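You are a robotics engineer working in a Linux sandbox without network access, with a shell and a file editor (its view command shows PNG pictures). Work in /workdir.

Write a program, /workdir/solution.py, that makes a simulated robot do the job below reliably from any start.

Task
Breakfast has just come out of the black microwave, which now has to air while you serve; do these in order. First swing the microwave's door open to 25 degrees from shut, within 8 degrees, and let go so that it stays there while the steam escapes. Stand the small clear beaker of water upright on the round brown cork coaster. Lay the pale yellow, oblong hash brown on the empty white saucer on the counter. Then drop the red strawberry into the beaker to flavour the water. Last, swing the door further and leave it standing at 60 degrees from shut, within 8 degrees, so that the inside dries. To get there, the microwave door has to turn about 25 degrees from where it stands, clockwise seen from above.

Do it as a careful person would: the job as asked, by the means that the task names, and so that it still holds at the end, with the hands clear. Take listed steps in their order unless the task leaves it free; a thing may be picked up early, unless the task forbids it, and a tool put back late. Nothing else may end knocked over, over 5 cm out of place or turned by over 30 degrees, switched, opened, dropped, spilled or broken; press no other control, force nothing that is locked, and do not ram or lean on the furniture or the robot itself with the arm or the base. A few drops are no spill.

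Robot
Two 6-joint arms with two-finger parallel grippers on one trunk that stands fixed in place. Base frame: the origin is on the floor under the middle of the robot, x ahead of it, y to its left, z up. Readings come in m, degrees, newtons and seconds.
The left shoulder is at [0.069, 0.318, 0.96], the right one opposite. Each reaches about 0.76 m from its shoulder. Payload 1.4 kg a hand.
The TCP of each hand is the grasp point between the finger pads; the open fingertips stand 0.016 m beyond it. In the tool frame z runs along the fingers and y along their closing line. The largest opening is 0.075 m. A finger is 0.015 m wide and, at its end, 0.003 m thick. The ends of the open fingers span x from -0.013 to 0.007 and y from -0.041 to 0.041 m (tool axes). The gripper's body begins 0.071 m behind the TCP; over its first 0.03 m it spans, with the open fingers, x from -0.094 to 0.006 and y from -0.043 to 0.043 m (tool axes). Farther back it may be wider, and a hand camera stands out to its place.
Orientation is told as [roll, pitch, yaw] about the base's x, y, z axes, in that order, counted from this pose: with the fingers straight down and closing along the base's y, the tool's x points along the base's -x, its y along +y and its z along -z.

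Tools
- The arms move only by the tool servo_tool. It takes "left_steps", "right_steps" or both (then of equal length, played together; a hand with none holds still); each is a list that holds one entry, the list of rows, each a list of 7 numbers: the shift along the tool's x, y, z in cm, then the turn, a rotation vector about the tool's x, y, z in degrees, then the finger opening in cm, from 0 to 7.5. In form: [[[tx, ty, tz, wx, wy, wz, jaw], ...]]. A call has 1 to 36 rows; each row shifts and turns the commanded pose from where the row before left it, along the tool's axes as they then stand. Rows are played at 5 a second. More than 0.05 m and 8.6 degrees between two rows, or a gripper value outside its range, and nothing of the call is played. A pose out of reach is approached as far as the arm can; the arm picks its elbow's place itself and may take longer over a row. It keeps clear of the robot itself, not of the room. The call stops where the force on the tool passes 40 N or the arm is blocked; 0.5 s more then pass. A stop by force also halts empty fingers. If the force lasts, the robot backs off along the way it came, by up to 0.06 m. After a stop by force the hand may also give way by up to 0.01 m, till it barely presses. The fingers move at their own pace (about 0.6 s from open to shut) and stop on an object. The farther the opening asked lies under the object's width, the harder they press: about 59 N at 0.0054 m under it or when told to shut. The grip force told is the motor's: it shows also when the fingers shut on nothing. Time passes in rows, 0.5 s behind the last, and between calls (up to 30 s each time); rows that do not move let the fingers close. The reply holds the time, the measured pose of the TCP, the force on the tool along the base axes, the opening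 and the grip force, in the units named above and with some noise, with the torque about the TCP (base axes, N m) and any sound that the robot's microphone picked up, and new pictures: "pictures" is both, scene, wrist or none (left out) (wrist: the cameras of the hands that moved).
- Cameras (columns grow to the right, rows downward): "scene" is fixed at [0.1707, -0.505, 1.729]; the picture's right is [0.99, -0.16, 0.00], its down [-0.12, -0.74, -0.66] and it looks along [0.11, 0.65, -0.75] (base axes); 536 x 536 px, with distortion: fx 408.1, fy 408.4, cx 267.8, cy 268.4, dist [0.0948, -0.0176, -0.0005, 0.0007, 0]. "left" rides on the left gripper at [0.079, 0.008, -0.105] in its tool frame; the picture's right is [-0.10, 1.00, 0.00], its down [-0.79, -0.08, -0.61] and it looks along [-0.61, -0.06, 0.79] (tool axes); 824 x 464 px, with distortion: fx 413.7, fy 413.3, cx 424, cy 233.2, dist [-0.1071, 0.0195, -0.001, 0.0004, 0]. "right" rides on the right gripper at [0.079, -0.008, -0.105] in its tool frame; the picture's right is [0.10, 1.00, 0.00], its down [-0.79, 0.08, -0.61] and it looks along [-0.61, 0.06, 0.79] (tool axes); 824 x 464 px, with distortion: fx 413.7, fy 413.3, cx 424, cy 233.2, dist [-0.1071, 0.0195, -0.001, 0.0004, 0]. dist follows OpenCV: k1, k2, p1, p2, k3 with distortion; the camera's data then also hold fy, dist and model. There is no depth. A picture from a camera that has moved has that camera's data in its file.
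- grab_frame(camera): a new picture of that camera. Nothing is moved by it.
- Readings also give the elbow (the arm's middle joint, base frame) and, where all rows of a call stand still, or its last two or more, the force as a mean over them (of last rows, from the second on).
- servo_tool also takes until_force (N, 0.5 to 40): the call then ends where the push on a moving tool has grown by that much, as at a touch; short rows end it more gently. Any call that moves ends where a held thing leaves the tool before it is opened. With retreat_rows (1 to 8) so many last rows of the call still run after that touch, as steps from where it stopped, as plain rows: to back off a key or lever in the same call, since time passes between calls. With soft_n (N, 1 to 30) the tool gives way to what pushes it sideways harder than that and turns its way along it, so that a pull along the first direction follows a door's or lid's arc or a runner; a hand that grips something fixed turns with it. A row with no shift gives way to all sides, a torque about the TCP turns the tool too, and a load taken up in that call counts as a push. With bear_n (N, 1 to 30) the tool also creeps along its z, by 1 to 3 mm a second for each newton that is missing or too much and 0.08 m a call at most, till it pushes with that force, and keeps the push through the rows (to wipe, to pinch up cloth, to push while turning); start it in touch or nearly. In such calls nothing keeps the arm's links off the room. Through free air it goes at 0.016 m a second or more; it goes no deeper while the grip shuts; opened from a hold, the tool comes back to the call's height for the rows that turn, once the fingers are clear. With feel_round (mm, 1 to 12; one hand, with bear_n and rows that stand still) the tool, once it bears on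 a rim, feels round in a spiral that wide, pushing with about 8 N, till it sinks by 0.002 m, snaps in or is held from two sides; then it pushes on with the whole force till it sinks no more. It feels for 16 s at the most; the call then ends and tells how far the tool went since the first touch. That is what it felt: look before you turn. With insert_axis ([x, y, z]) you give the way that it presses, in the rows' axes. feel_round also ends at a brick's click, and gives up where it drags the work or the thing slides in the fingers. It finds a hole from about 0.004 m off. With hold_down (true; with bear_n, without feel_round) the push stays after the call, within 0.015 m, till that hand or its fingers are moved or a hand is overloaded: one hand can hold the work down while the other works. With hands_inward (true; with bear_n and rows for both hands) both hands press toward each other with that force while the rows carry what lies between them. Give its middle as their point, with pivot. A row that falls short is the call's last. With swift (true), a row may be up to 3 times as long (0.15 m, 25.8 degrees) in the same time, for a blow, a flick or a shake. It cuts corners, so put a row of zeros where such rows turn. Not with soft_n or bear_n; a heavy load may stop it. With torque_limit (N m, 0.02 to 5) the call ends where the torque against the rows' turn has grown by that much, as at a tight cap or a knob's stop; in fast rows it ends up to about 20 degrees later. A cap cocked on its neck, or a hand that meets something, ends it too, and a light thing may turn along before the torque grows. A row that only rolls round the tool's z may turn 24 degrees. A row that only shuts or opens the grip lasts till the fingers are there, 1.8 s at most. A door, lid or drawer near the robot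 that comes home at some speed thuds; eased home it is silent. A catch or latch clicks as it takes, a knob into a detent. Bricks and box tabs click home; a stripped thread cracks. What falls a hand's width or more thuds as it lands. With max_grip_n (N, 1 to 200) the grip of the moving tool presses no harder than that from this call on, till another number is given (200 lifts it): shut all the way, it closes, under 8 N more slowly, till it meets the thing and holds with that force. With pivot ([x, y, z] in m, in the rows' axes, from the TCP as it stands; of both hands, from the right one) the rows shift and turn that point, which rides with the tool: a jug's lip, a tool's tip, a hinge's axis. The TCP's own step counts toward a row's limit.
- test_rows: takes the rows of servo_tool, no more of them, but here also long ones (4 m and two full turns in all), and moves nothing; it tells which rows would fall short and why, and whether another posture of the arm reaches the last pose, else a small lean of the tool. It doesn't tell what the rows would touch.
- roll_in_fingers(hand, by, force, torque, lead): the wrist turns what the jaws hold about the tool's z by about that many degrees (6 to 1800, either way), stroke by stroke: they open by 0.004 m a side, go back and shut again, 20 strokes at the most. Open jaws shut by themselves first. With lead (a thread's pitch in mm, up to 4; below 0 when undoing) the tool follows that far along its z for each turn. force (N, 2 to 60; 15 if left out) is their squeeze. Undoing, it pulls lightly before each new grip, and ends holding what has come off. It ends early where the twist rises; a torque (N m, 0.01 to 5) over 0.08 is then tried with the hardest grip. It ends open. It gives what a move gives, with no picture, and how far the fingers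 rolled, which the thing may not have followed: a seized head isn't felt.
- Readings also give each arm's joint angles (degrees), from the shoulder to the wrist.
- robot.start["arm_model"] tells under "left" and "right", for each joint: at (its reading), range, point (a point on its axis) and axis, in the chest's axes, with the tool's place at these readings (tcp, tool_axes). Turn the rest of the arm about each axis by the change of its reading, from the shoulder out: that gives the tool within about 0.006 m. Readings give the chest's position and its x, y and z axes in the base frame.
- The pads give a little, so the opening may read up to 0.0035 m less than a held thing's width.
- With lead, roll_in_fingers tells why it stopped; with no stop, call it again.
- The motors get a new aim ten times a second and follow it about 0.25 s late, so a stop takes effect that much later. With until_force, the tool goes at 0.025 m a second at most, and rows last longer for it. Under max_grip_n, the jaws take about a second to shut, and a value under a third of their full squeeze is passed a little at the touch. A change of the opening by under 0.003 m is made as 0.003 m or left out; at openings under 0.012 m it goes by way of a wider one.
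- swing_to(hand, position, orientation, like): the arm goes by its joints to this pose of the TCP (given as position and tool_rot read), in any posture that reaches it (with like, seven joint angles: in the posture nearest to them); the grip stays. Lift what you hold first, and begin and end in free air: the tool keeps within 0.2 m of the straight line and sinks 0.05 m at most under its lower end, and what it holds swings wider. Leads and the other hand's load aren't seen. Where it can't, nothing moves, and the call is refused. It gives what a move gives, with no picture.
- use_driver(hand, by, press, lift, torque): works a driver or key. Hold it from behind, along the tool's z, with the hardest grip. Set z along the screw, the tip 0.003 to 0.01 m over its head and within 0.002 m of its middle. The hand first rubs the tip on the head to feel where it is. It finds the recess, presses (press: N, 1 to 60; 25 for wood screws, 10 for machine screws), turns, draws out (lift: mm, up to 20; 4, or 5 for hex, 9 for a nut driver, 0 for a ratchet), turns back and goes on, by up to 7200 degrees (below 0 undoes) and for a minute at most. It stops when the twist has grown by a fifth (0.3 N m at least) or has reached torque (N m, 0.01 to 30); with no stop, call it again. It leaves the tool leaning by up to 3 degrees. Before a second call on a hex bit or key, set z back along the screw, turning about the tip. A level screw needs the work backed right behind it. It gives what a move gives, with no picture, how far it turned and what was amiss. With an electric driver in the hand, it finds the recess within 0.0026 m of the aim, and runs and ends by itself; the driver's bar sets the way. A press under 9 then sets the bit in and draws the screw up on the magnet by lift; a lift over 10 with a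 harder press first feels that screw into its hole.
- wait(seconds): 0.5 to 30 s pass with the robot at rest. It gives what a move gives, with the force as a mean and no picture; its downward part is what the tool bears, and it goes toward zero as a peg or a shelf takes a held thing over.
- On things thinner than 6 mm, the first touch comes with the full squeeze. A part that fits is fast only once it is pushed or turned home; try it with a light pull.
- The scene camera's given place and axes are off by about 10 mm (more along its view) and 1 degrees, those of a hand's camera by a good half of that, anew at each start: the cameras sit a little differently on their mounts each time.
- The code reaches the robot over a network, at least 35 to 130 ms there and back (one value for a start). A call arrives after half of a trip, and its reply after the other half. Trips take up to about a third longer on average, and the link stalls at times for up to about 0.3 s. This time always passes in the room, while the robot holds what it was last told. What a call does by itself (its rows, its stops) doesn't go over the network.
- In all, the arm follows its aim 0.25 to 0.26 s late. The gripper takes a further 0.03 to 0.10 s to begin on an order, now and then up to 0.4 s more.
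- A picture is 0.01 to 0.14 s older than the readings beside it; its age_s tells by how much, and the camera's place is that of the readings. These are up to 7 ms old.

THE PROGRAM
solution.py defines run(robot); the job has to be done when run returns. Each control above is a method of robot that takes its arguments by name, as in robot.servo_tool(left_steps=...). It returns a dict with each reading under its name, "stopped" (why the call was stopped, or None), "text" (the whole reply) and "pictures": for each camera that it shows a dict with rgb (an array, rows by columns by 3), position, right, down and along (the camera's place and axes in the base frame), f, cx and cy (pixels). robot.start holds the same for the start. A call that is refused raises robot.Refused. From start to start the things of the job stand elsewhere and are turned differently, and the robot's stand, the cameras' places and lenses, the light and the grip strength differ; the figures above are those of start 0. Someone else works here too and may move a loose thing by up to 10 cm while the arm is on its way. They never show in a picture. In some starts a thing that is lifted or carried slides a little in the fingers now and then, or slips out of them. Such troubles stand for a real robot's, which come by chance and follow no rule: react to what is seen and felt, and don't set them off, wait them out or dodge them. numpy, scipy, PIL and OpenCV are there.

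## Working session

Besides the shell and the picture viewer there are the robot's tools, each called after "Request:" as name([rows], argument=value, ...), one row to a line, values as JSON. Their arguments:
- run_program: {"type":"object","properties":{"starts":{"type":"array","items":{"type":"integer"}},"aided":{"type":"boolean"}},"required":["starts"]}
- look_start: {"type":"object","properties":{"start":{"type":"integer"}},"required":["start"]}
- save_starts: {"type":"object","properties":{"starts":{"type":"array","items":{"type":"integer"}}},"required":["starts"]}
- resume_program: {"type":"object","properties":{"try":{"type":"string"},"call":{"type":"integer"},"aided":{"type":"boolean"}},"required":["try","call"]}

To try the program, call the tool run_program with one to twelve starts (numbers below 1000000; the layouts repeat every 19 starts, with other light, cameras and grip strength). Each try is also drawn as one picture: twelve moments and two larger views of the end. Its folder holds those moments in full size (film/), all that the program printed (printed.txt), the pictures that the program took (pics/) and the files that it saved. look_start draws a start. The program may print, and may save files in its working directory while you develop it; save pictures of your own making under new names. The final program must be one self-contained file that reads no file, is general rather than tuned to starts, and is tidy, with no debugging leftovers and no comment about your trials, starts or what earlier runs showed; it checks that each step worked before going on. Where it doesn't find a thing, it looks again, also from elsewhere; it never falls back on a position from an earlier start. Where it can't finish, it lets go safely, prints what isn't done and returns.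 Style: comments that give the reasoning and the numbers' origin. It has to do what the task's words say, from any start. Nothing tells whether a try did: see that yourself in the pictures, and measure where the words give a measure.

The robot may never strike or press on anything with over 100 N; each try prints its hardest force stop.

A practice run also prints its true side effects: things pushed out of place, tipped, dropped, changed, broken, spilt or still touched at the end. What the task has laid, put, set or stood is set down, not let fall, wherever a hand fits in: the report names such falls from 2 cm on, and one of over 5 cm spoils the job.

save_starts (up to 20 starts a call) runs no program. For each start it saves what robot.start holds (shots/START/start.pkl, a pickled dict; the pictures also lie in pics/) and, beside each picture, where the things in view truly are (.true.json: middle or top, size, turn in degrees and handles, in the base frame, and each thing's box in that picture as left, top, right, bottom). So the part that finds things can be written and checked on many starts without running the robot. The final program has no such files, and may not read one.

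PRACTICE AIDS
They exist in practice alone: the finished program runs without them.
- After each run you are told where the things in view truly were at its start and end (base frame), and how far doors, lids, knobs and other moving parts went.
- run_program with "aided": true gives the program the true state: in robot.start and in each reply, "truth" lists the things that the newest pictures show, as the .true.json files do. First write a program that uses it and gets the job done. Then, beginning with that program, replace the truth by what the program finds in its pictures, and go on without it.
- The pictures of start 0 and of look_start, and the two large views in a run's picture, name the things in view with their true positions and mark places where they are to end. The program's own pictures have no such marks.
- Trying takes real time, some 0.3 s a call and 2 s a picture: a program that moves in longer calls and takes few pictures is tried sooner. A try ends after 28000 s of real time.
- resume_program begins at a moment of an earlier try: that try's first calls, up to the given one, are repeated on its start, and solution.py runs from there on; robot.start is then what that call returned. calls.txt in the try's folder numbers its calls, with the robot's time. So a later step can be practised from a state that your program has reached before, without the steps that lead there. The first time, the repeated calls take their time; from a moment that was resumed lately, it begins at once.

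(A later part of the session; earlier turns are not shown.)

```bash
cd /workdir && ls && wc -l src/*.py && cat runs/010_start6/log.txt | grep -v '^ #' | head -150
```

```text
build.py
chk.py
col.py
dbg.py
dev.py
ed.py
err.py
err2.py
err3.py
exp
fake.py
fing.py
fric.py
fric2.py
o1.txt
o2.txt
o3.txt
ov.py
pics
pose.py
poses.pkl
prog.py
runs
shape.py
shapes.pkl
shots
snap.py
solution.py
src
start0
summ.py
t_b.py
t_cl.py
t_cov.py
t_door.py
t_fit.py
t_map.py
t_prof.py
t_rep.py
t_sc.py
t_seq.py
tmp_a.py
tmp_b.py
v
   191 src/a_geom.py
   420 src/b_vision.py
   336 src/c_map.py
   169 src/d_room.py
   259 src/e_hand.py
   601 src/f_job.py
    80 src/z_dev.py
  2056 total
LOOK 1 l lev 0.8531 door 0.0 hand v1.0 s0.89 f1.0 x1| micr v0.4 s0.79 f0.9 x5| LOST ['coaster', 'saucer', 'hash brown', 'strawberry', 'beaker'] 
LOOK 2 l lev 0.8473 door 0.0 coas v1.0 s1.00 f1.0 x0[1, -8]| sauc v1.0 s1.00 f0.5 x1[0, -6]| hash v1.0 s0.88 f0.9 x0[1, -10]| stra v1.0 s0.88 f0.8 x0[-1, -9]| hand v0.8 s1.00 f0.9 x0| micr v0.5 s0.94 f0.9 x1| LOST ['beaker'] 
LOOK 3 l lev 0.8464 door 0.0 coas v1.0 s1.00 f1.0 x1[3, -8]| sauc v0.9 s1.00 f0.5 x1[0, -5]| hash v0.5 s1.00 f0.8 x0[2, -8]| stra v1.0 s0.86 f0.8 x0[2, -8]| micr v0.2 s1.00 f0.9 x0| LOST ['beaker'] 
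LOOK 4 l lev 0.8463 door 0.0 coas v0.8 s1.00 f1.0 x3[1, -6]| sauc v1.0 s0.97 f0.5 x1[-1, -5]| hash v0.9 s1.00 f0.8 x1[1, -6]| LOST ['beaker'] 
LOOK 5 l lev 0.8469 door 0.0 coas v1.0 s1.00 f1.0 x1[1, -4]| sauc v0.3 s1.00 f0.9 x1[-1, -4]| hash v0.8 s1.00 f1.0 x0[0, -5]| stra v1.0 s1.00 f0.9 x1[0, -4]| beak v1.0 s0.78 f0.5 x0[5, -7]|  
LOOK 6 r lev 0.8472 door 0.0 coas v0.8 s0.98 f1.0 x3[1, -2]| sauc v1.0 s0.92 f0.8 x4[-1, -4]| hash v0.6 s1.00 f0.8 x2[0, -4]| stra v0.5 s0.97 f0.8 x4[0, -4]| beak v1.0 s0.89 f0.5 x6[4, -3]| hand v0.7 s1.00 f0.7 x2| micr v0.2 s1.00 f0.8 x1|  
LOOK 7 r lev 0.8477 door 0.0 coas v1.0 s1.00 f1.0 x1[1, -3]| sauc v0.8 s1.00 f0.8 x2[-2, -4]| hash v0.9 s1.00 f0.9 x0[0, -4]| stra v1.0 s0.94 f0.9 x2[-1, -3]| beak v1.0 s0.84 f0.5 x2[3, -3]| hand v0.3 s0.80 f0.8 x0| micr v0.5 s0.79 f0.9 x1|  
LOOK 8 r lev 0.8478 door 0.0 coas v1.0 s1.00 f1.0 x1[2, -2]| sauc v1.0 s0.95 f0.8 x1[-1, -4]| hash v0.8 s0.94 f0.9 x0[1, -3]| stra v1.0 s0.89 f0.8 x1[0, -2]| beak v0.7 s0.80 f0.4 x0[5, -3]|  
>> pull_door 
LOOK 9 l lev 0.8477 door 0.0 hand v0.9 s1.00 f0.9 x1| micr v0.2 s0.73 f0.8 x1|  
JAW 0 left true [0.4384 0.4581 0.9882] h9 t55 lean-0 z-level 0.1404
JAW 0.027 left true [0.2951 0.509  0.9933] h-16 t56 lean0 z-level 0.1456
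LOOK 10 l lev 0.8468 door 23.4 sauc v1.0 s0.92 f0.6 x8[-2, -3]| hand v0.8 s1.00 f0.7 x1|  
>> see_door 
>> pick_up beaker
LOOK 11 r lev 0.8477 door 23.3 coas v0.4 s1.00 f1.0 x0[2, -1]| hash v1.0 s1.00 f0.9 x0[1, -2]| stra v0.8 s1.00 f0.9 x0[0, 0]| beak v1.0 s0.83 f0.5 x3[4, 0]|  
LOOK 12 r lev 0.8483 door 23.2 coas v0.3 s1.00 f1.0 x6[2, -2]| hash v1.0 s1.00 f0.9 x2[2, -3]| stra v0.6 s1.00 f0.9 x2[-1, -1]| beak v1.0 s0.81 f0.5 x3[3, -1]|  
LOOK 13 r lev 0.8484 door 23.2 hash v1.0 s1.00 f0.9 x0[2, -2]| stra v0.3 s0.95 f0.9 x1[0, -1]| beak v1.0 s0.98 f0.4 x1[3, -1]|  
JAW 0 right true [ 0.4686 -0.0977  0.9051] h0 t30 lean0 z-level 0.0566
>> set_down 
LOOK 14 r lev 0.8485 door 23.2 hash v1.0 s1.00 f0.9 x2[2, -2]| stra v0.6 s0.98 f0.9 x1[0, 0]|  HELD beaker [30.6  0.5 47.2] rot [ 0. -1.  0.] v0.8 s0.89 true [array([-0., -1.,  1.])]
LOOK 15 r lev 0.8484 door 23.2 coas v0.4 s1.00 f1.0 x4[2, -1]| stra v1.0 s1.00 f0.9 x1[0, 0]|  HELD beaker [31.   0.4 46.5] rot [0. 0. 0.] v0.8 s0.93 true [array([ 1.,  2., -1.])]
>> let_go 
JAW 0.075 right true [0.425  0.0631 0.913 ] h0 t30 lean-0 z-level 0.0645
>> confirm 
LOOK 16 r lev 0.8484 door 23.2 coas v0.4 s0.96 f1.0 x1[1, -2]| sauc v0.5 s1.00 f1.0 x2[-2, -3]| stra v0.9 s0.95 f0.9 x0[0, 0]| beak v1.0 s0.77 f0.5 x1[5, -1]|  
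>> pick_up hash brown
LOOK 17 l lev 0.8482 door 23.3 coas v0.3 s1.00 f0.9 x1[2, -2]| hash v1.0 s0.89 f1.0 x2[1, -2]|  
LOOK 18 l lev 0.8483 door 23.3 coas v0.3 s1.00 f0.9 x0[2, -2]| hash v1.0 s0.94 f1.0 x0[1, -2]|  
LOOK 19 l lev 0.8484 door 23.3 coas v0.3 s1.00 f0.9 x1[2, -2]| hash v1.0 s0.91 f1.0 x0[0, -1]|  
JAW 0 left true [0.5357 0.1013 0.8724] h81 t12 lean-6 z-level 0.0240
>> set_down 
LOOK 20 l lev 0.8485 door 23.3 coas v0.3 s1.00 f1.0 x2[2, -1]|  HELD hash brown [ 5.5  0.3 28.5] rot [-2. -7. 83.] v0.8 s0.88 true [array([-1.,  0.,  5.])]
LOOK 21 l lev 0.8484 door 23.5 coas v0.7 s0.98 f0.9 x3[1, -1]| sauc v0.6 s1.00 f0.4 x7[-1, -1]| stra v0.5 s0.77 f0.9 x1[1, 1]| beak v0.7 s0.98 f-0.3 x9[4, -4]|  HELD hash brown [ 4.5  0.  27.3] rot [ 0. -5. -9.] v0.8 s0.85 true [array([1., 1., 4.])]
>> let_go 
JAW 0.063 left true [0.4101 0.2547 0.8867] h-6 t18 lean-0 z-level 0.0383
>> confirm 
LOOK 22 l lev 0.8487 door 23.4 coas v0.8 s0.96 f1.0 x6[2, 0]| sauc v0.7 s0.81 f0.5 x2[-1, -1]| hash v1.0 s0.92 f0.9 x0[-2, 0]| stra v0.5 s0.88 f0.9 x3[1, 2]| beak v0.5 s0.97 f-0.3 x0[3, -4]|  
>> pick_up strawberry
LOOK 23 l lev 0.8488 door 23.4 stra v1.0 s0.88 f0.8 x2[1, 2]|  
LOOK 24 l lev 0.8487 door 23.4 stra v1.0 s0.88 f0.7 x7[2, 2]|  
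LOOK 25 l lev 0.8487 door 23.4 stra v1.0 s0.91 f0.8 x7[1, 1]|  
JAW 0 left true [ 0.5334 -0.0187  0.8677] h-67 t29 lean-1 z-level 0.0190
>> set_down 
LOOK 26 l lev 0.8487 door 23.4   HELD strawberry [-3.3 -0.3 24. ] rot [  2.   1. 111.] v0.6 s0.71 true [array([-1., -2., -1.])]
LOOK 27 l lev 0.8490 door 23.3 coas v0.4 s1.00 f1.0 x3[1, 0]| beak v1.0 s0.98 f-0.2 x2[3, -3]|  HELD strawberry [-3.5 -0.  24.3] rot [ -0.   1. 109.] v0.6 s0.83 true [array([1., 2., 1.])]
LOOK 28 l lev 0.8490 door 23.3 coas v0.4 s1.00 f1.0 x1[1, 0]| beak v1.0 s0.98 f-0.2 x1[3, -3]|  HELD strawberry [-3.5 -0.1 24.4] rot [  1.   0. 108.] v0.6 s0.85 true [array([1., 1., 1.])]
LOOK 29 l lev 0.8492 door 23.3 coas v0.4 s0.96 f1.0 x1[1, 0]| beak v1.0 s0.98 f-0.2 x2[2, -2]|  HELD strawberry [-3.7 -0.1 24.4] rot [  0.   1. 107.] v0.6 s0.88 true [array([0., 2., 1.])]
LOOK 30 l lev 0.8493 door 23.2 coas v0.4 s1.00 f1.0 x1[2, 1]| beak v1.0 s0.97 f-0.3 x0[2, -2]|  HELD strawberry [-3.4 -0.2 24.4] rot [  2.  -1. 108.] v0.6 s0.85 true [array([0., 2., 2.])]
!! set_down the beaker is not under the hand
>> recover 
JAW 0 left true [0.4136 0.0829 0.9639] h-67 t27 lean-1 z-level 0.1146
>> put_aside 
LOOK 31 l lev 0.8493 door 23.2   HELD strawberry [-3.1 -0.3 24.1] rot [  3.  -0. 109.] v0.6 s0.80 true [array([-0.,  1., -0.])]
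>> let_go 
JAW 0.041 left true [ 0.5342 -0.0061  0.8679] h-69 t30 lean-1 z-level 0.0187
>> confirm 
LOOK 32 l lev 0.8493 door 23.2 stra v1.0 s0.98 f0.9 x0[3, 1]|  
>> pick_up strawberry
LOOK 33 r lev 0.8492 door 23.3 coas v0.7 s0.79 f0.7 x5[2, 0]| stra v1.0 s1.00 f1.0 x1[2, -2]| LOST ['beaker'] 
!! pick_up the strawberry has been moved
>> inspect 
LOOK 34 r lev 0.8490 door 24.1 coas v1.0 s0.73 f0.6 x1[2, 0]| sauc v0.5 s0.90 f0.5 x5[0, -3]| hash v1.0 s0.94 f0.8 x1[0, 1]| stra v0.5 s0.77 f0.9 x7[2, 1]| door v0.4 s1.00 f0.7 x1| LOST ['beaker'] 
LOOK 35 r lev 0.8491 door 23.5 coas v1.0 s0.73 f0.7 x1[2, 0]| sauc v0.8 s1.00 f0.5 x1[-1, -4]| hash v0.8 s1.00 f0.9 x0[0, 0]| stra v1.0 s1.00 f0.9 x2[2, 2]| door v0.4 s0.96 f0.7 x1| LOST ['beaker'] 
LOOK 36 r lev 0.8491 door 23.5 coas v1.0 s0.78 f0.8 x1[2, -1]| sauc v0.6 s0.97 f0.7 x4[-2, -3]| hash v0.8 s1.00 f0.8 x1[0, -1]| LOST ['beaker'] 
LOOK 37 l lev 0.8492 door 23.7 sauc v0.8 s0.98 f0.4 x6[-1, -3]| hash v1.0 s0.84 f0.9 x6[0, -2]| door v0.6 s0.87 f0.8 x2| LOST ['beaker'] 
LOOK 38 l lev 0.8491 door 23.7 coas v0.8 s0.72 f0.8 x4[2, -2]| sauc v1.0 s0.98 f0.4 x2[-1, -2]| hash v1.0 s0.97 f0.9 x1[1, -1]| door v0.5 s0.86 f0.5 x0| LOST ['strawberry', 'beaker'] 
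LOOK 39 l lev 0.8491 door 23.7 coas v1.0 s0.78 f0.8 x0[2, -2]| sauc v0.9 s1.00 f0.6 x1[-2, -2]| hash v0.8 s0.96 f0.8 x0[0, -1]| door v0.2 s0.75 f0.8 x0| LOST ['strawberry', 'beaker'] 
LOOK 40 l lev 0.8489 door 23.7 coas v0.8 s0.93 f0.9 x1[2, -2]| sauc v0.9 s1.00 f0.4 x0[-2, -2]| hash v1.0 s1.00 f1.0 x0[0, -1]| LOST ['strawberry', 'beaker'] 
LOOK 41 l lev 0.8490 door 23.7 coas v1.0 s0.77 f0.8 x1[2, -2]| sauc v0.2 s1.00 f0.6 x0[-2, -2]| hash v0.2 s1.00 f1.0 x0[0, -1]| LOST ['strawberry', 'beaker'] 
LOOK 42 l lev 0.8490 door 23.7 sauc v0.3 s1.00 f0.6 x1[-2, -2]| hash v0.4 s0.74 f0.9 x3[0, 0]| door v0.5 s0.63 f0.8 x0| LOST ['strawberry', 'beaker'] 
LOOK 43 l lev 0.8489 door 24.0 sauc v0.8 s1.00 f0.5 x1[-1, -2]| hash v1.0 s0.94 f0.8 x3[0, -1]| door v0.5 s0.57 f0.5 x5| LOST ['strawberry', 'beaker'] 
LOOK 44 l lev 0.8489 door 23.9 coas v1.0 s0.78 f0.8 x1[2, -2]| sauc v0.9 s1.00 f0.5 x1[-2, -2]| hash v1.0 s0.98 f0.8 x0[0, -1]| door v0.3 s0.64 f0.6 x1| LOST ['strawberry', 'beaker'] 
LOOK 45 l lev 0.8489 door 23.9 coas v1.0 s0.81 f0.8 x1[2, -2]| sauc v1.0 s0.95 f0.5 x1[-2, -2]| hash v1.0 s1.00 f0.9 x1[0, -1]| LOST ['strawberry', 'beaker'] 
LOOK 46 l lev 0.8489 door 24.0 coas v1.0 s0.75 f0.8 x0[1, -1]| sauc v0.3 s1.00 f0.7 x0[-2, -2]| hash v0.4 s1.00 f1.0 x1[0, -1]| stra v1.0 s0.77 f0.8 x0[3, 1]| LOST ['beaker'] 
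LOOK 47 r lev 0.8488 door 23.9 coas v0.8 s0.94 f0.9 x1[2, -1]| sauc v0.8 s0.94 f0.7 x2[-2, -3]| hash v1.0 s1.00 f0.8 x2[0, -1]| stra v1.0 s0.83 f0.8 x7[1, 0]| LOST ['beaker'] 
LOOK 48 r lev 0.8488 door 24.1 coas v1.0 s0.73 f0.8 x0[2, -1]| sauc v0.8 s0.98 f0.7 x0[-3, -3]| hash v0.6 s1.00 f0.8 x1[-1, 0]| stra v1.0 s0.94 f0.9 x0[1, 1]| door v0.7 s0.64 f0.8 x2| LOST ['beaker'] 
LOOK 49 r lev 0.8488 door 24.1 coas v1.0 s0.77 f0.8 x3[2, -1]| sauc v1.0 s0.94 f0.8 x1[-3, -3]| hash v1.0 s1.00 f0.8 x0[-1, 0]| stra v1.0 s0.91 f0.8 x0[1, 1]| LOST ['beaker'] 
LOOK 50 r lev 0.8486 door 24.2 coas v0.8 s0.79 f0.8 x1[2, -1]| sauc v0.7 s0.95 f0.7 x1[-3, -4]| hash v1.0 s1.00 f0.8 x0[-1, 0]| stra v1.0 s0.83 f0.9 x2[1, 0]| door v0.5 s0.77 f0.7 x0| LOST ['beaker'] 
LOOK 51 r lev 0.8486 door 24.2 coas v1.0 s0.73 f0.7 x0[2, -1]| sauc v0.8 s0.98 f0.7 x1[-3, -4]| hash v0.8 s1.00 f0.8 x0[-1, 0]| stra v1.0 s0.95 f0.9 x0[1, 1]| door v0.4 s0.81 f0.7 x0| LOST ['beaker'] 
LOOK 52 r lev 0.8486 door 24.2 coas v1.0 s0.73 f0.8 x4[2, -1]| sauc v1.0 s0.95 f0.7 x3[-2, -4]| hash v1.0 s1.00 f0.8 x1[-1, -1]| stra v1.0 s0.94 f0.8 x0[1, 0]| LOST ['beaker'] 
>> inspect 
LOOK 53 r lev 0.8487 door 24.2 coas v1.0 s0.77 f0.8 x4[2, -1]| sauc v0.9 s0.97 f0.7 x1[-3, -4]| hash v1.0 s1.00 f0.8 x0[-1, 0]| stra v1.0 s0.92 f0.9 x0[1, 1]| door v0.2 s0.56 f0.5 x1| LOST ['beaker'] 
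LOOK 54 r lev 0.8487 door 24.2 coas v1.0 s0.66 f0.7 x1[1, -2]| sauc v0.7 s0.93 f0.5 x4[-2, -4]| hash v0.5 s1.00 f0.9 x0[-1, -1]| stra v1.0 s0.97 f0.9 x1[1, 1]| LOST ['beaker'] 
LOOK 55 r lev 0.8485 door 24.3 coas v1.0 s0.70 f0.5 x1[1, -1]| sauc v0.4 s0.68 f0.6 x5[-2, -5]| hash v1.0 s1.00 f0.8 x1[-2, -1]| hand v0.8 s0.75 f0.9 x7| door v0.4 s1.00 f0.6 x4| LOST ['beaker'] 
LOOK 56 l lev 0.8486 door 24.2 sauc v1.0 s0.95 f0.4 x7[-1, -4]| hash v1.0 s0.89 f0.9 x14[-1, -3]| door v0.6 s0.82 f0.8 x1| LOST ['beaker'] 
LOOK 57 l lev 0.8486 door 24.2 coas v0.8 s0.71 f0.8 x4[1, -3]| sauc v1.0 s1.00 f0.4 x3[-2, -3]| hash v1.0 s0.97 f0.9 x2[0, -2]| door v0.4 s0.86 f0.5 x1| LOST ['strawberry', 'beaker'] 
LOOK 58 l lev 0.8486 door 24.2 coas v1.0 s0.78 f0.8 x0[1, -3]| sauc v0.9 s1.00 f0.6 x1[-2, -2]| hash v0.8 s0.96 f0.8 x0[0, -2]| door v0.2 s0.75 f0.8 x0| LOST ['strawberry', 'beaker'] 
LOOK 59 l lev 0.8485 door 24.2 coas v0.9 s0.89 f0.9 x1[1, -3]| sauc v0.9 s0.98 f0.5 x1[-2, -3]| hash v0.9 s1.00 f1.0 x0[0, -2]| LOST ['strawberry', 'beaker'] 
LOOK 60 l lev 0.8485 door 24.2 coas v1.0 s0.77 f0.8 x0[1, -2]| sauc v0.2 s1.00 f0.6 x0[-2, -3]| hash v0.2 s1.00 f1.0 x0[0, -2]| LOST ['strawberry', 'beaker'] 
LOOK 61 l lev 0.8485 door 24.2 sauc v0.3 s1.00 f0.5 x1[-2, -3]| hash v0.4 s0.83 f0.9 x3[0, -1]| door v0.5 s0.77 f0.8 x0| LOST ['strawberry', 'beaker'] 
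LOOK 62 l lev 0.8484 door 24.3 sauc v0.8 s1.00 f0.5 x1[-2, -2]| hash v1.0 s0.94 f0.8 x3[0, -1]| door v0.5 s0.63 f0.5 x4| LOST ['strawberry', 'beaker'] 
LOOK 63 l lev 0.8484 door 24.3 coas v1.0 s0.78 f0.8 x1[1, -3]| sauc v0.9 s1.00 f0.5 x1[-2, -2]| hash v1.0 s0.98 f0.8 x0[0, -1]| door v0.4 s0.57 f0.7 x1| LOST ['strawberry', 'beaker'] 
LOOK 64 l lev 0.8484 door 24.3 coas v1.0 s0.81 f0.8 x1[1, -2]| sauc v1.0 s0.94 f0.5 x1[-3, -3]| hash v1.0 s1.00 f0.9 x0[0, -1]| LOST ['strawberry', 'beaker'] 
LOOK 65 l lev 0.8485 door 24.3 coas v1.0 s0.75 f0.8 x0[1, -2]| sauc v0.3 s1.00 f0.7 x0[-2, -3]| hash v0.4 s1.00 f1.0 x1[0, -1]| stra v1.0 s0.77 f0.8 x0[2, 0]| LOST ['beaker'] 
LOOK 66 r lev 0.8484 door 24.3 coas v0.8 s0.94 f0.9 x1[1, -1]| sauc v0.8 s0.93 f0.7 x2[-2, -3]| hash v1.0 s1.00 f0.8 x1[-1, -1]| stra v1.0 s0.83 f0.8 x3[0, 0]| LOST ['beaker'] 
LOOK 67 r lev 0.8484 door 24.3 coas v1.0 s0.72 f0.8 x0[1, -1]| sauc v0.8 s1.00 f0.7 x0[-3, -3]| hash v0.7 s0.95 f0.8 x1[-1, -1]| stra v1.0 s0.91 f0.8 x0[0, 0]| door v0.7 s0.62 f0.8 x0| LOST ['beaker'] 
LOOK 68 r lev 0.8484 door 24.3 coas v1.0 s0.77 f0.8 x0[2, -1]| sauc v1.0 s0.95 f0.7 x1[-3, -3]| hash v1.0 s1.00 f0.8 x0[-1, -1]| stra v1.0 s0.92 f0.8 x0[1, 0]| LOST ['beaker'] 
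LOOK 69 r lev 0.8483 door 24.3 coas v0.8 s0.77 f0.8 x0[2, -1]| sauc v0.7 s0.89 f0.7 x1[-3, -4]| hash v1.0 s1.00 f0.8 x0[-1, -1]| stra v1.0 s0.91 f0.9 x2[1, 0]| door v0.5 s0.80 f0.7 x0| LOST ['beaker'] 
LOOK 70 r lev 0.8483 door 24.3 coas v1.0 s0.73 f0.7 x0[2, -1]| sauc v0.8 s0.98 f0.6 x0[-3, -4]| hash v0.8 s1.00 f0.8 x0[-1, 0]| stra v1.0 s0.95 f0.9 x0[1, 0]| door v0.5 s0.73 f0.7 x0| LOST ['beaker'] 
LOOK 71 r lev 0.8483 door 24.3 coas v1.0 s0.75 f0.8 x3[2, -2]| sauc v1.0 s0.95 f0.7 x2[-2, -4]| hash v1.0 s1.00 f0.8 x1[-1, -1]| stra v1.0 s0.92 f0.9 x0[1, 0]| LOST ['beaker'] 
>> inspect 
LOOK 72 r lev 0.8483 door 24.3 coas v1.0 s0.77 f0.8 x2[2, -1]| sauc v0.9 s0.97 f0.6 x1[-3, -4]| hash v1.0 s1.00 f0.8 x0[-1, 0]| stra v1.0 s0.94 f0.9 x1[1, 0]| door v0.2 s0.56 f0.5 x0| LOST ['beaker'] 
LOOK 73 r lev 0.8483 door 24.4 coas v1.0 s0.67 f0.7 x1[2, -2]| sauc v0.6 s0.98 f0.5 x4[-2, -4]| hash v0.5 s1.00 f0.9 x1[-1, -1]| stra v1.0 s0.97 f0.9 x1[1, 0]| LOST ['beaker'] 
LOOK 74 r lev 0.8482 door 24.4 coas v1.0 s0.69 f0.5 x1[1, -1]| sauc v0.4 s0.70 f0.6 x4[-1, -5]| hash v1.0 s1.00 f0.8 x2[-1, -1]| door v0.4 s1.00 f0.6 x1| LOST ['beaker'] 
LOOK 75 l lev 0.8482 door 24.3 sauc v0.9 s0.97 f0.4 x6[-1, -4]| hash v1.0 s0.84 f0.9 x14[0, -3]| door v0.6 s0.85 f0.8 x1| LOST ['beaker'] 
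LOOK 76 l lev 0.8482 door 24.3 coas v0.8 s0.72 f0.8 x4[1, -3]| sauc v0.9 s1.00 f0.4 x5[0, -3]| hash v1.0 s0.97 f0.9 x1[1, -2]| door v0.4 s0.86 f0.5 x0| LOST ['strawberry', 'beaker'] 
LOOK 77 l lev 0.8482 door 24.3 coas v1.0 s0.78 f0.8 x0[1, -3]| sauc v0.9 s1.00 f0.6 x1[-1, -2]| hash v0.8 s0.96 f0.8 x0[1, -2]| door v0.3 s0.82 f0.8 x0| LOST ['strawberry', 'beaker'] 
LOOK 78 l lev 0.8482 door 24.3 coas v0.9 s0.89 f0.9 x1[1, -3]| sauc v0.9 s0.97 f0.4 x1[-1, -3]| hash v0.9 s1.00 f1.0 x0[1, -2]| LOST ['strawberry', 'beaker'] 
LOOK 79 l lev 0.8482 door 24.3 coas v1.0 s0.77 f0.8 x0[1, -3]| sauc v0.2 s1.00 f0.6 x0[-2, -3]| hash v0.2 s1.00 f1.0 x0[1, -2]| LOST ['strawberry', 'beaker'] 
LOOK 80 l lev 0.8482 door 24.3 sauc v0.3 s1.00 f0.6 x1[-2, -3]| door v0.5 s0.71 f0.8 x0| LOST ['strawberry', 'beaker'] 
LOOK 81 l lev 0.8481 door 24.4 sauc v0.8 s1.00 f0.5 x1[-1, -2]| hash v1.0 s0.94 f0.8 x1[1, -2]| door v0.5 s0.60 f0.5 x5| LOST ['strawberry', 'beaker'] 
LOOK 82 l lev 0.8481 door 24.4 coas v1.0 s0.77 f0.8 x1[2, -3]| sauc v1.0 s1.00 f0.5 x1[-2, -2]| hash v1.0 s0.97 f0.8 x0[1, -2]| door v0.4 s0.57 f0.7 x0| LOST ['strawberry', 'beaker'] 
LOOK 83 l lev 0.8481 door 24.4 coas v1.0 s0.81 f0.8 x1[1, -2]| sauc v1.0 s0.97 f0.4 x1[-2, -3]| hash v1.0 s1.00 f0.9 x1[1, -1]| LOST ['strawberry', 'beaker'] 
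LOOK 84 l lev 0.8481 door 24.4 coas v1.0 s0.75 f0.8 x0[1, -2]| sauc v0.3 s1.00 f0.7 x0[-2, -3]| hash v0.4 s1.00 f1.0 x1[0, -2]| stra v1.0 s0.77 f0.8 x0[2, 0]| LOST ['beaker'] 
LOOK 85 r lev 0.8481 door 24.4 coas v0.8 s0.94 f0.9 x1[2, -1]| sauc v0.8 s0.93 f0.7 x2[-2, -3]| hash v1.0 s1.00 f0.8 x2[0, -1]| stra v1.0 s0.81 f0.8 x6[1, 0]| LOST ['beaker'] 
LOOK 86 r lev 0.8481 door 24.4 coas v1.0 s0.73 f0.8 x0[2, -1]| sauc v0.8 s0.96 f0.7 x0[-2, -4]| hash v0.6 s1.00 f0.8 x1[0, -1]| stra v1.0 s0.94 f0.9 x0[1, 0]| door v0.7 s0.64 f0.8 x0| LOST ['beaker'] 
LOOK 87 r lev 0.8481 door 24.4 coas v1.0 s0.77 f0.8 x1[2, -2]| sauc v1.0 s0.94 f0.7 x1[-2, -3]| hash v1.0 s1.00 f0.8 x0[0, -1]| stra v1.0 s0.92 f0.8 x0[1, 0]| LOST ['beaker'] 
LOOK 88 r lev 0.8480 door 24.4 coas v0.8 s0.79 f0.8 x0[2, -1]| sauc v0.7 s0.89 f0.7 x1[-2, -4]| hash v1.0 s1.00 f0.8 x0[0, -1]| stra v1.0 s0.89 f0.9 x1[1, -1]| door v0.5 s0.81 f0.7 x0| LOST ['beaker'] 
LOOK 89 r lev 0.8480 door 24.4 coas v1.0 s0.73 f0.7 x0[2, -1]| sauc v0.8 s0.96 f0.7 x0[-2, -4]| hash v0.8 s1.00 f0.8 x0[0, 0]| stra v1.0 s0.94 f0.9 x0[1, 0]| door v0.4 s0.81 f0.7 x0| LOST ['beaker'] 
LOOK 90 r lev 0.8480 door 24.4 coas v1.0 s0.75 f0.8 x4[2, -2]| sauc v1.0 s0.97 f0.7 x2[-2, -4]| hash v1.0 s1.00 f0.8 x1[0, -1]| stra v1.0 s0.89 f0.8 x0[1, -1]| LOST ['beaker'] 
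>> inspect 
LOOK 91 r lev 0.8480 door 24.4 coas v1.0 s0.77 f0.8 x2[2, -2]| sauc v0.9 s0.93 f0.6 x1[-2, -4]| hash v1.0 s1.00 f0.8 x0[0, 0]| stra v1.0 s0.94 f0.8 x1[2, 0]| door v0.3 s0.61 f0.5 x0| LOST ['beaker'] 
LOOK 92 r lev 0.8480 door 24.4 coas v1.0 s0.67 f0.7 x1[2, -2]| sauc v0.6 s0.98 f0.5 x4[-1, -4]| hash v0.5 s0.97 f0.9 x1[0, -1]| stra v1.0 s0.97 f0.9 x1[1, 0]| LOST ['beaker'] 
LOOK 93 r lev 0.8480 door 24.4 coas v1.0 s0.69 f0.5 x1[1, -2]| sauc v0.4 s0.70 f0.5 x4[-1, -6]| hash v1.0 s1.00 f0.8 x2[-1, -1]| hand v0.8 s0.71 f1.0 x6| door v0.4 s1.00 f0.6 x4| LOST ['beaker'] 
LOOK 94 l lev 0.8480 door 24.4 sauc v1.0 s0.98 f0.4 x6[-1, -4]| hash v1.0 s0.84 f0.9 x13[0, -3]| door v0.6 s0.82 f0.8 x1| LOST ['beaker'] 
LOOK 95 l lev 0.8481 door 24.4 coas v0.8 s0.70 f0.8 x5[1, -3]| sauc v1.0 s0.97 f0.4 x5[0, -3]| hash v1.0 s0.97 f0.9 x2[1, -2]| door v0.4 s0.86 f0.5 x1| LOST ['strawberry', 'beaker'] 
LOOK 96 l lev 0.8481 door 24.4 coas v1.0 s0.78 f0.8 x0[1, -4]| sauc v0.9 s1.00 f0.6 x2[-1, -3]| hash v0.8 s0.96 f0.8 x1[1, -2]| door v0.3 s0.88 f0.8 x0| LOST ['strawberry', 'beaker'] 
LOOK 97 l lev 0.8480 door 24.4 coas v0.9 s0.89 f0.9 x0[1, -3]| sauc v0.9 s0.97 f0.4 x1[-1, -3]| hash v0.9 s1.00 f1.0 x0[1, -2]| LOST ['strawberry', 'beaker'] 
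LOOK 98 l lev 0.8480 door 24.4 coas v1.0 s0.77 f0.8 x0[1, -3]| sauc v0.2 s1.00 f0.6 x0[-1, -3]| hash v0.2 s1.00 f1.0 x0[1, -2]| LOST ['strawberry', 'beaker'] 
LOOK 99 l lev 0.8480 door 24.4 sauc v0.3 s1.00 f0.6 x1[-1, -3]| hash v0.4 s0.83 f0.9 x3[1, -1]| door v0.5 s0.77 f0.8 x0| LOST ['strawberry', 'beaker'] 
LOOK 100 l lev 0.8480 door 24.4 sauc v0.8 s1.00 f0.5 x1[-1, -3]| hash v1.0 s0.95 f0.8 x4[1, -2]| door v0.5 s0.63 f0.5 x2| LOST ['strawberry', 'beaker'] 
LOOK 101 l lev 0.8480 door 24.4 coas v1.0 s0.77 f0.8 x1[1, -3]| sauc v1.0 s0.98 f0.5 x0[-1, -2]| hash v1.0 s0.97 f0.8 x0[1, -2]| LOST ['strawberry', 'beaker'] 
LOOK 102 l lev 0.8480 door 24.4 coas v1.0 s0.81 f0.8 x1[1, -2]| sauc v1.0 s0.94 f0.4 x1[-2, -3]| hash v1.0 s1.00 f0.9 x1[1, -1]| LOST ['strawberry', 'beaker'] 
LOOK 103 l lev 0.8480 door 24.4 coas v1.0 s0.75 f0.8 x0[1, -2]| sauc v0.3 s1.00 f0.6 x0[-2, -3]| hash v0.4 s1.00 f1.0 x1[1, -2]| stra v1.0 s0.78 f0.8 x0[1, 0]| LOST ['beaker'] 
LOOK 104 r lev 0.8481 door 24.4 coas v0.8 s0.96 f0.9 x1[2, -1]| sauc v0.9 s0.87 f0.7 x2[-2, -3]| hash v1.0 s1.00 f0.8 x2[0, -1]| stra v1.0 s0.81 f0.8 x6[1, 0]| LOST ['beaker'] 
LOOK 105 r lev 0.8480 door 24.4 coas v1.0 s0.73 f0.8 x0[2, -1]| sauc v0.8 s0.98 f0.7 x0[-2, -4]| hash v0.6 s0.98 f0.8 x1[0, -1]| stra v1.0 s0.94 f0.9 x0[1, 0]| door v0.7 s0.62 f0.8 x0| LOST ['beaker'] 
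LOOK 106 r lev 0.8480 door 24.4 coas v1.0 s0.77 f0.8 x2[2, -2]| sauc v1.0 s0.95 f0.7 x2[-2, -4]| hash v1.0 s1.00 f0.8 x0[0, -1]| stra v1.0 s0.94 f0.8 x0[1, -1]| LOST ['beaker'] 
LOOK 107 r lev 0.8480 door 24.4 coas v0.8 s0.79 f0.8 x0[2, -1]| sauc v0.7 s0.98 f0.7 x1[-2, -4]| hash v1.0 s1.00 f0.8 x0[0, -1]| stra v1.0 s0.86 f0.9 x1[1, -1]| door v0.5 s0.73 f0.7 x0| LOST ['beaker'] 
LOOK 108 r lev 0.8480 door 24.4 coas v1.0 s0.73 f0.7 x0[2, -2]| sauc v0.8 s0.96 f0.7 x0[-2, -4]| hash v0.8 s1.00 f0.8 x0[0, -1]| stra v1.0 s0.98 f0.9 x0[1, -1]| door v0.4 s0.78 f0.7 x0| LOST ['beaker'] 
LOOK 109 r lev 0.8480 door 24.4 coas v1.0 s0.75 f0.8 x3[2, -2]| sauc v1.0 s0.95 f0.7 x2[-1, -4]| hash v1.0 s1.00 f0.8 x1[0, -1]| stra v1.0 s0.92 f0.9 x0[1, -1]| LOST ['beaker'] 
END 1637s
```

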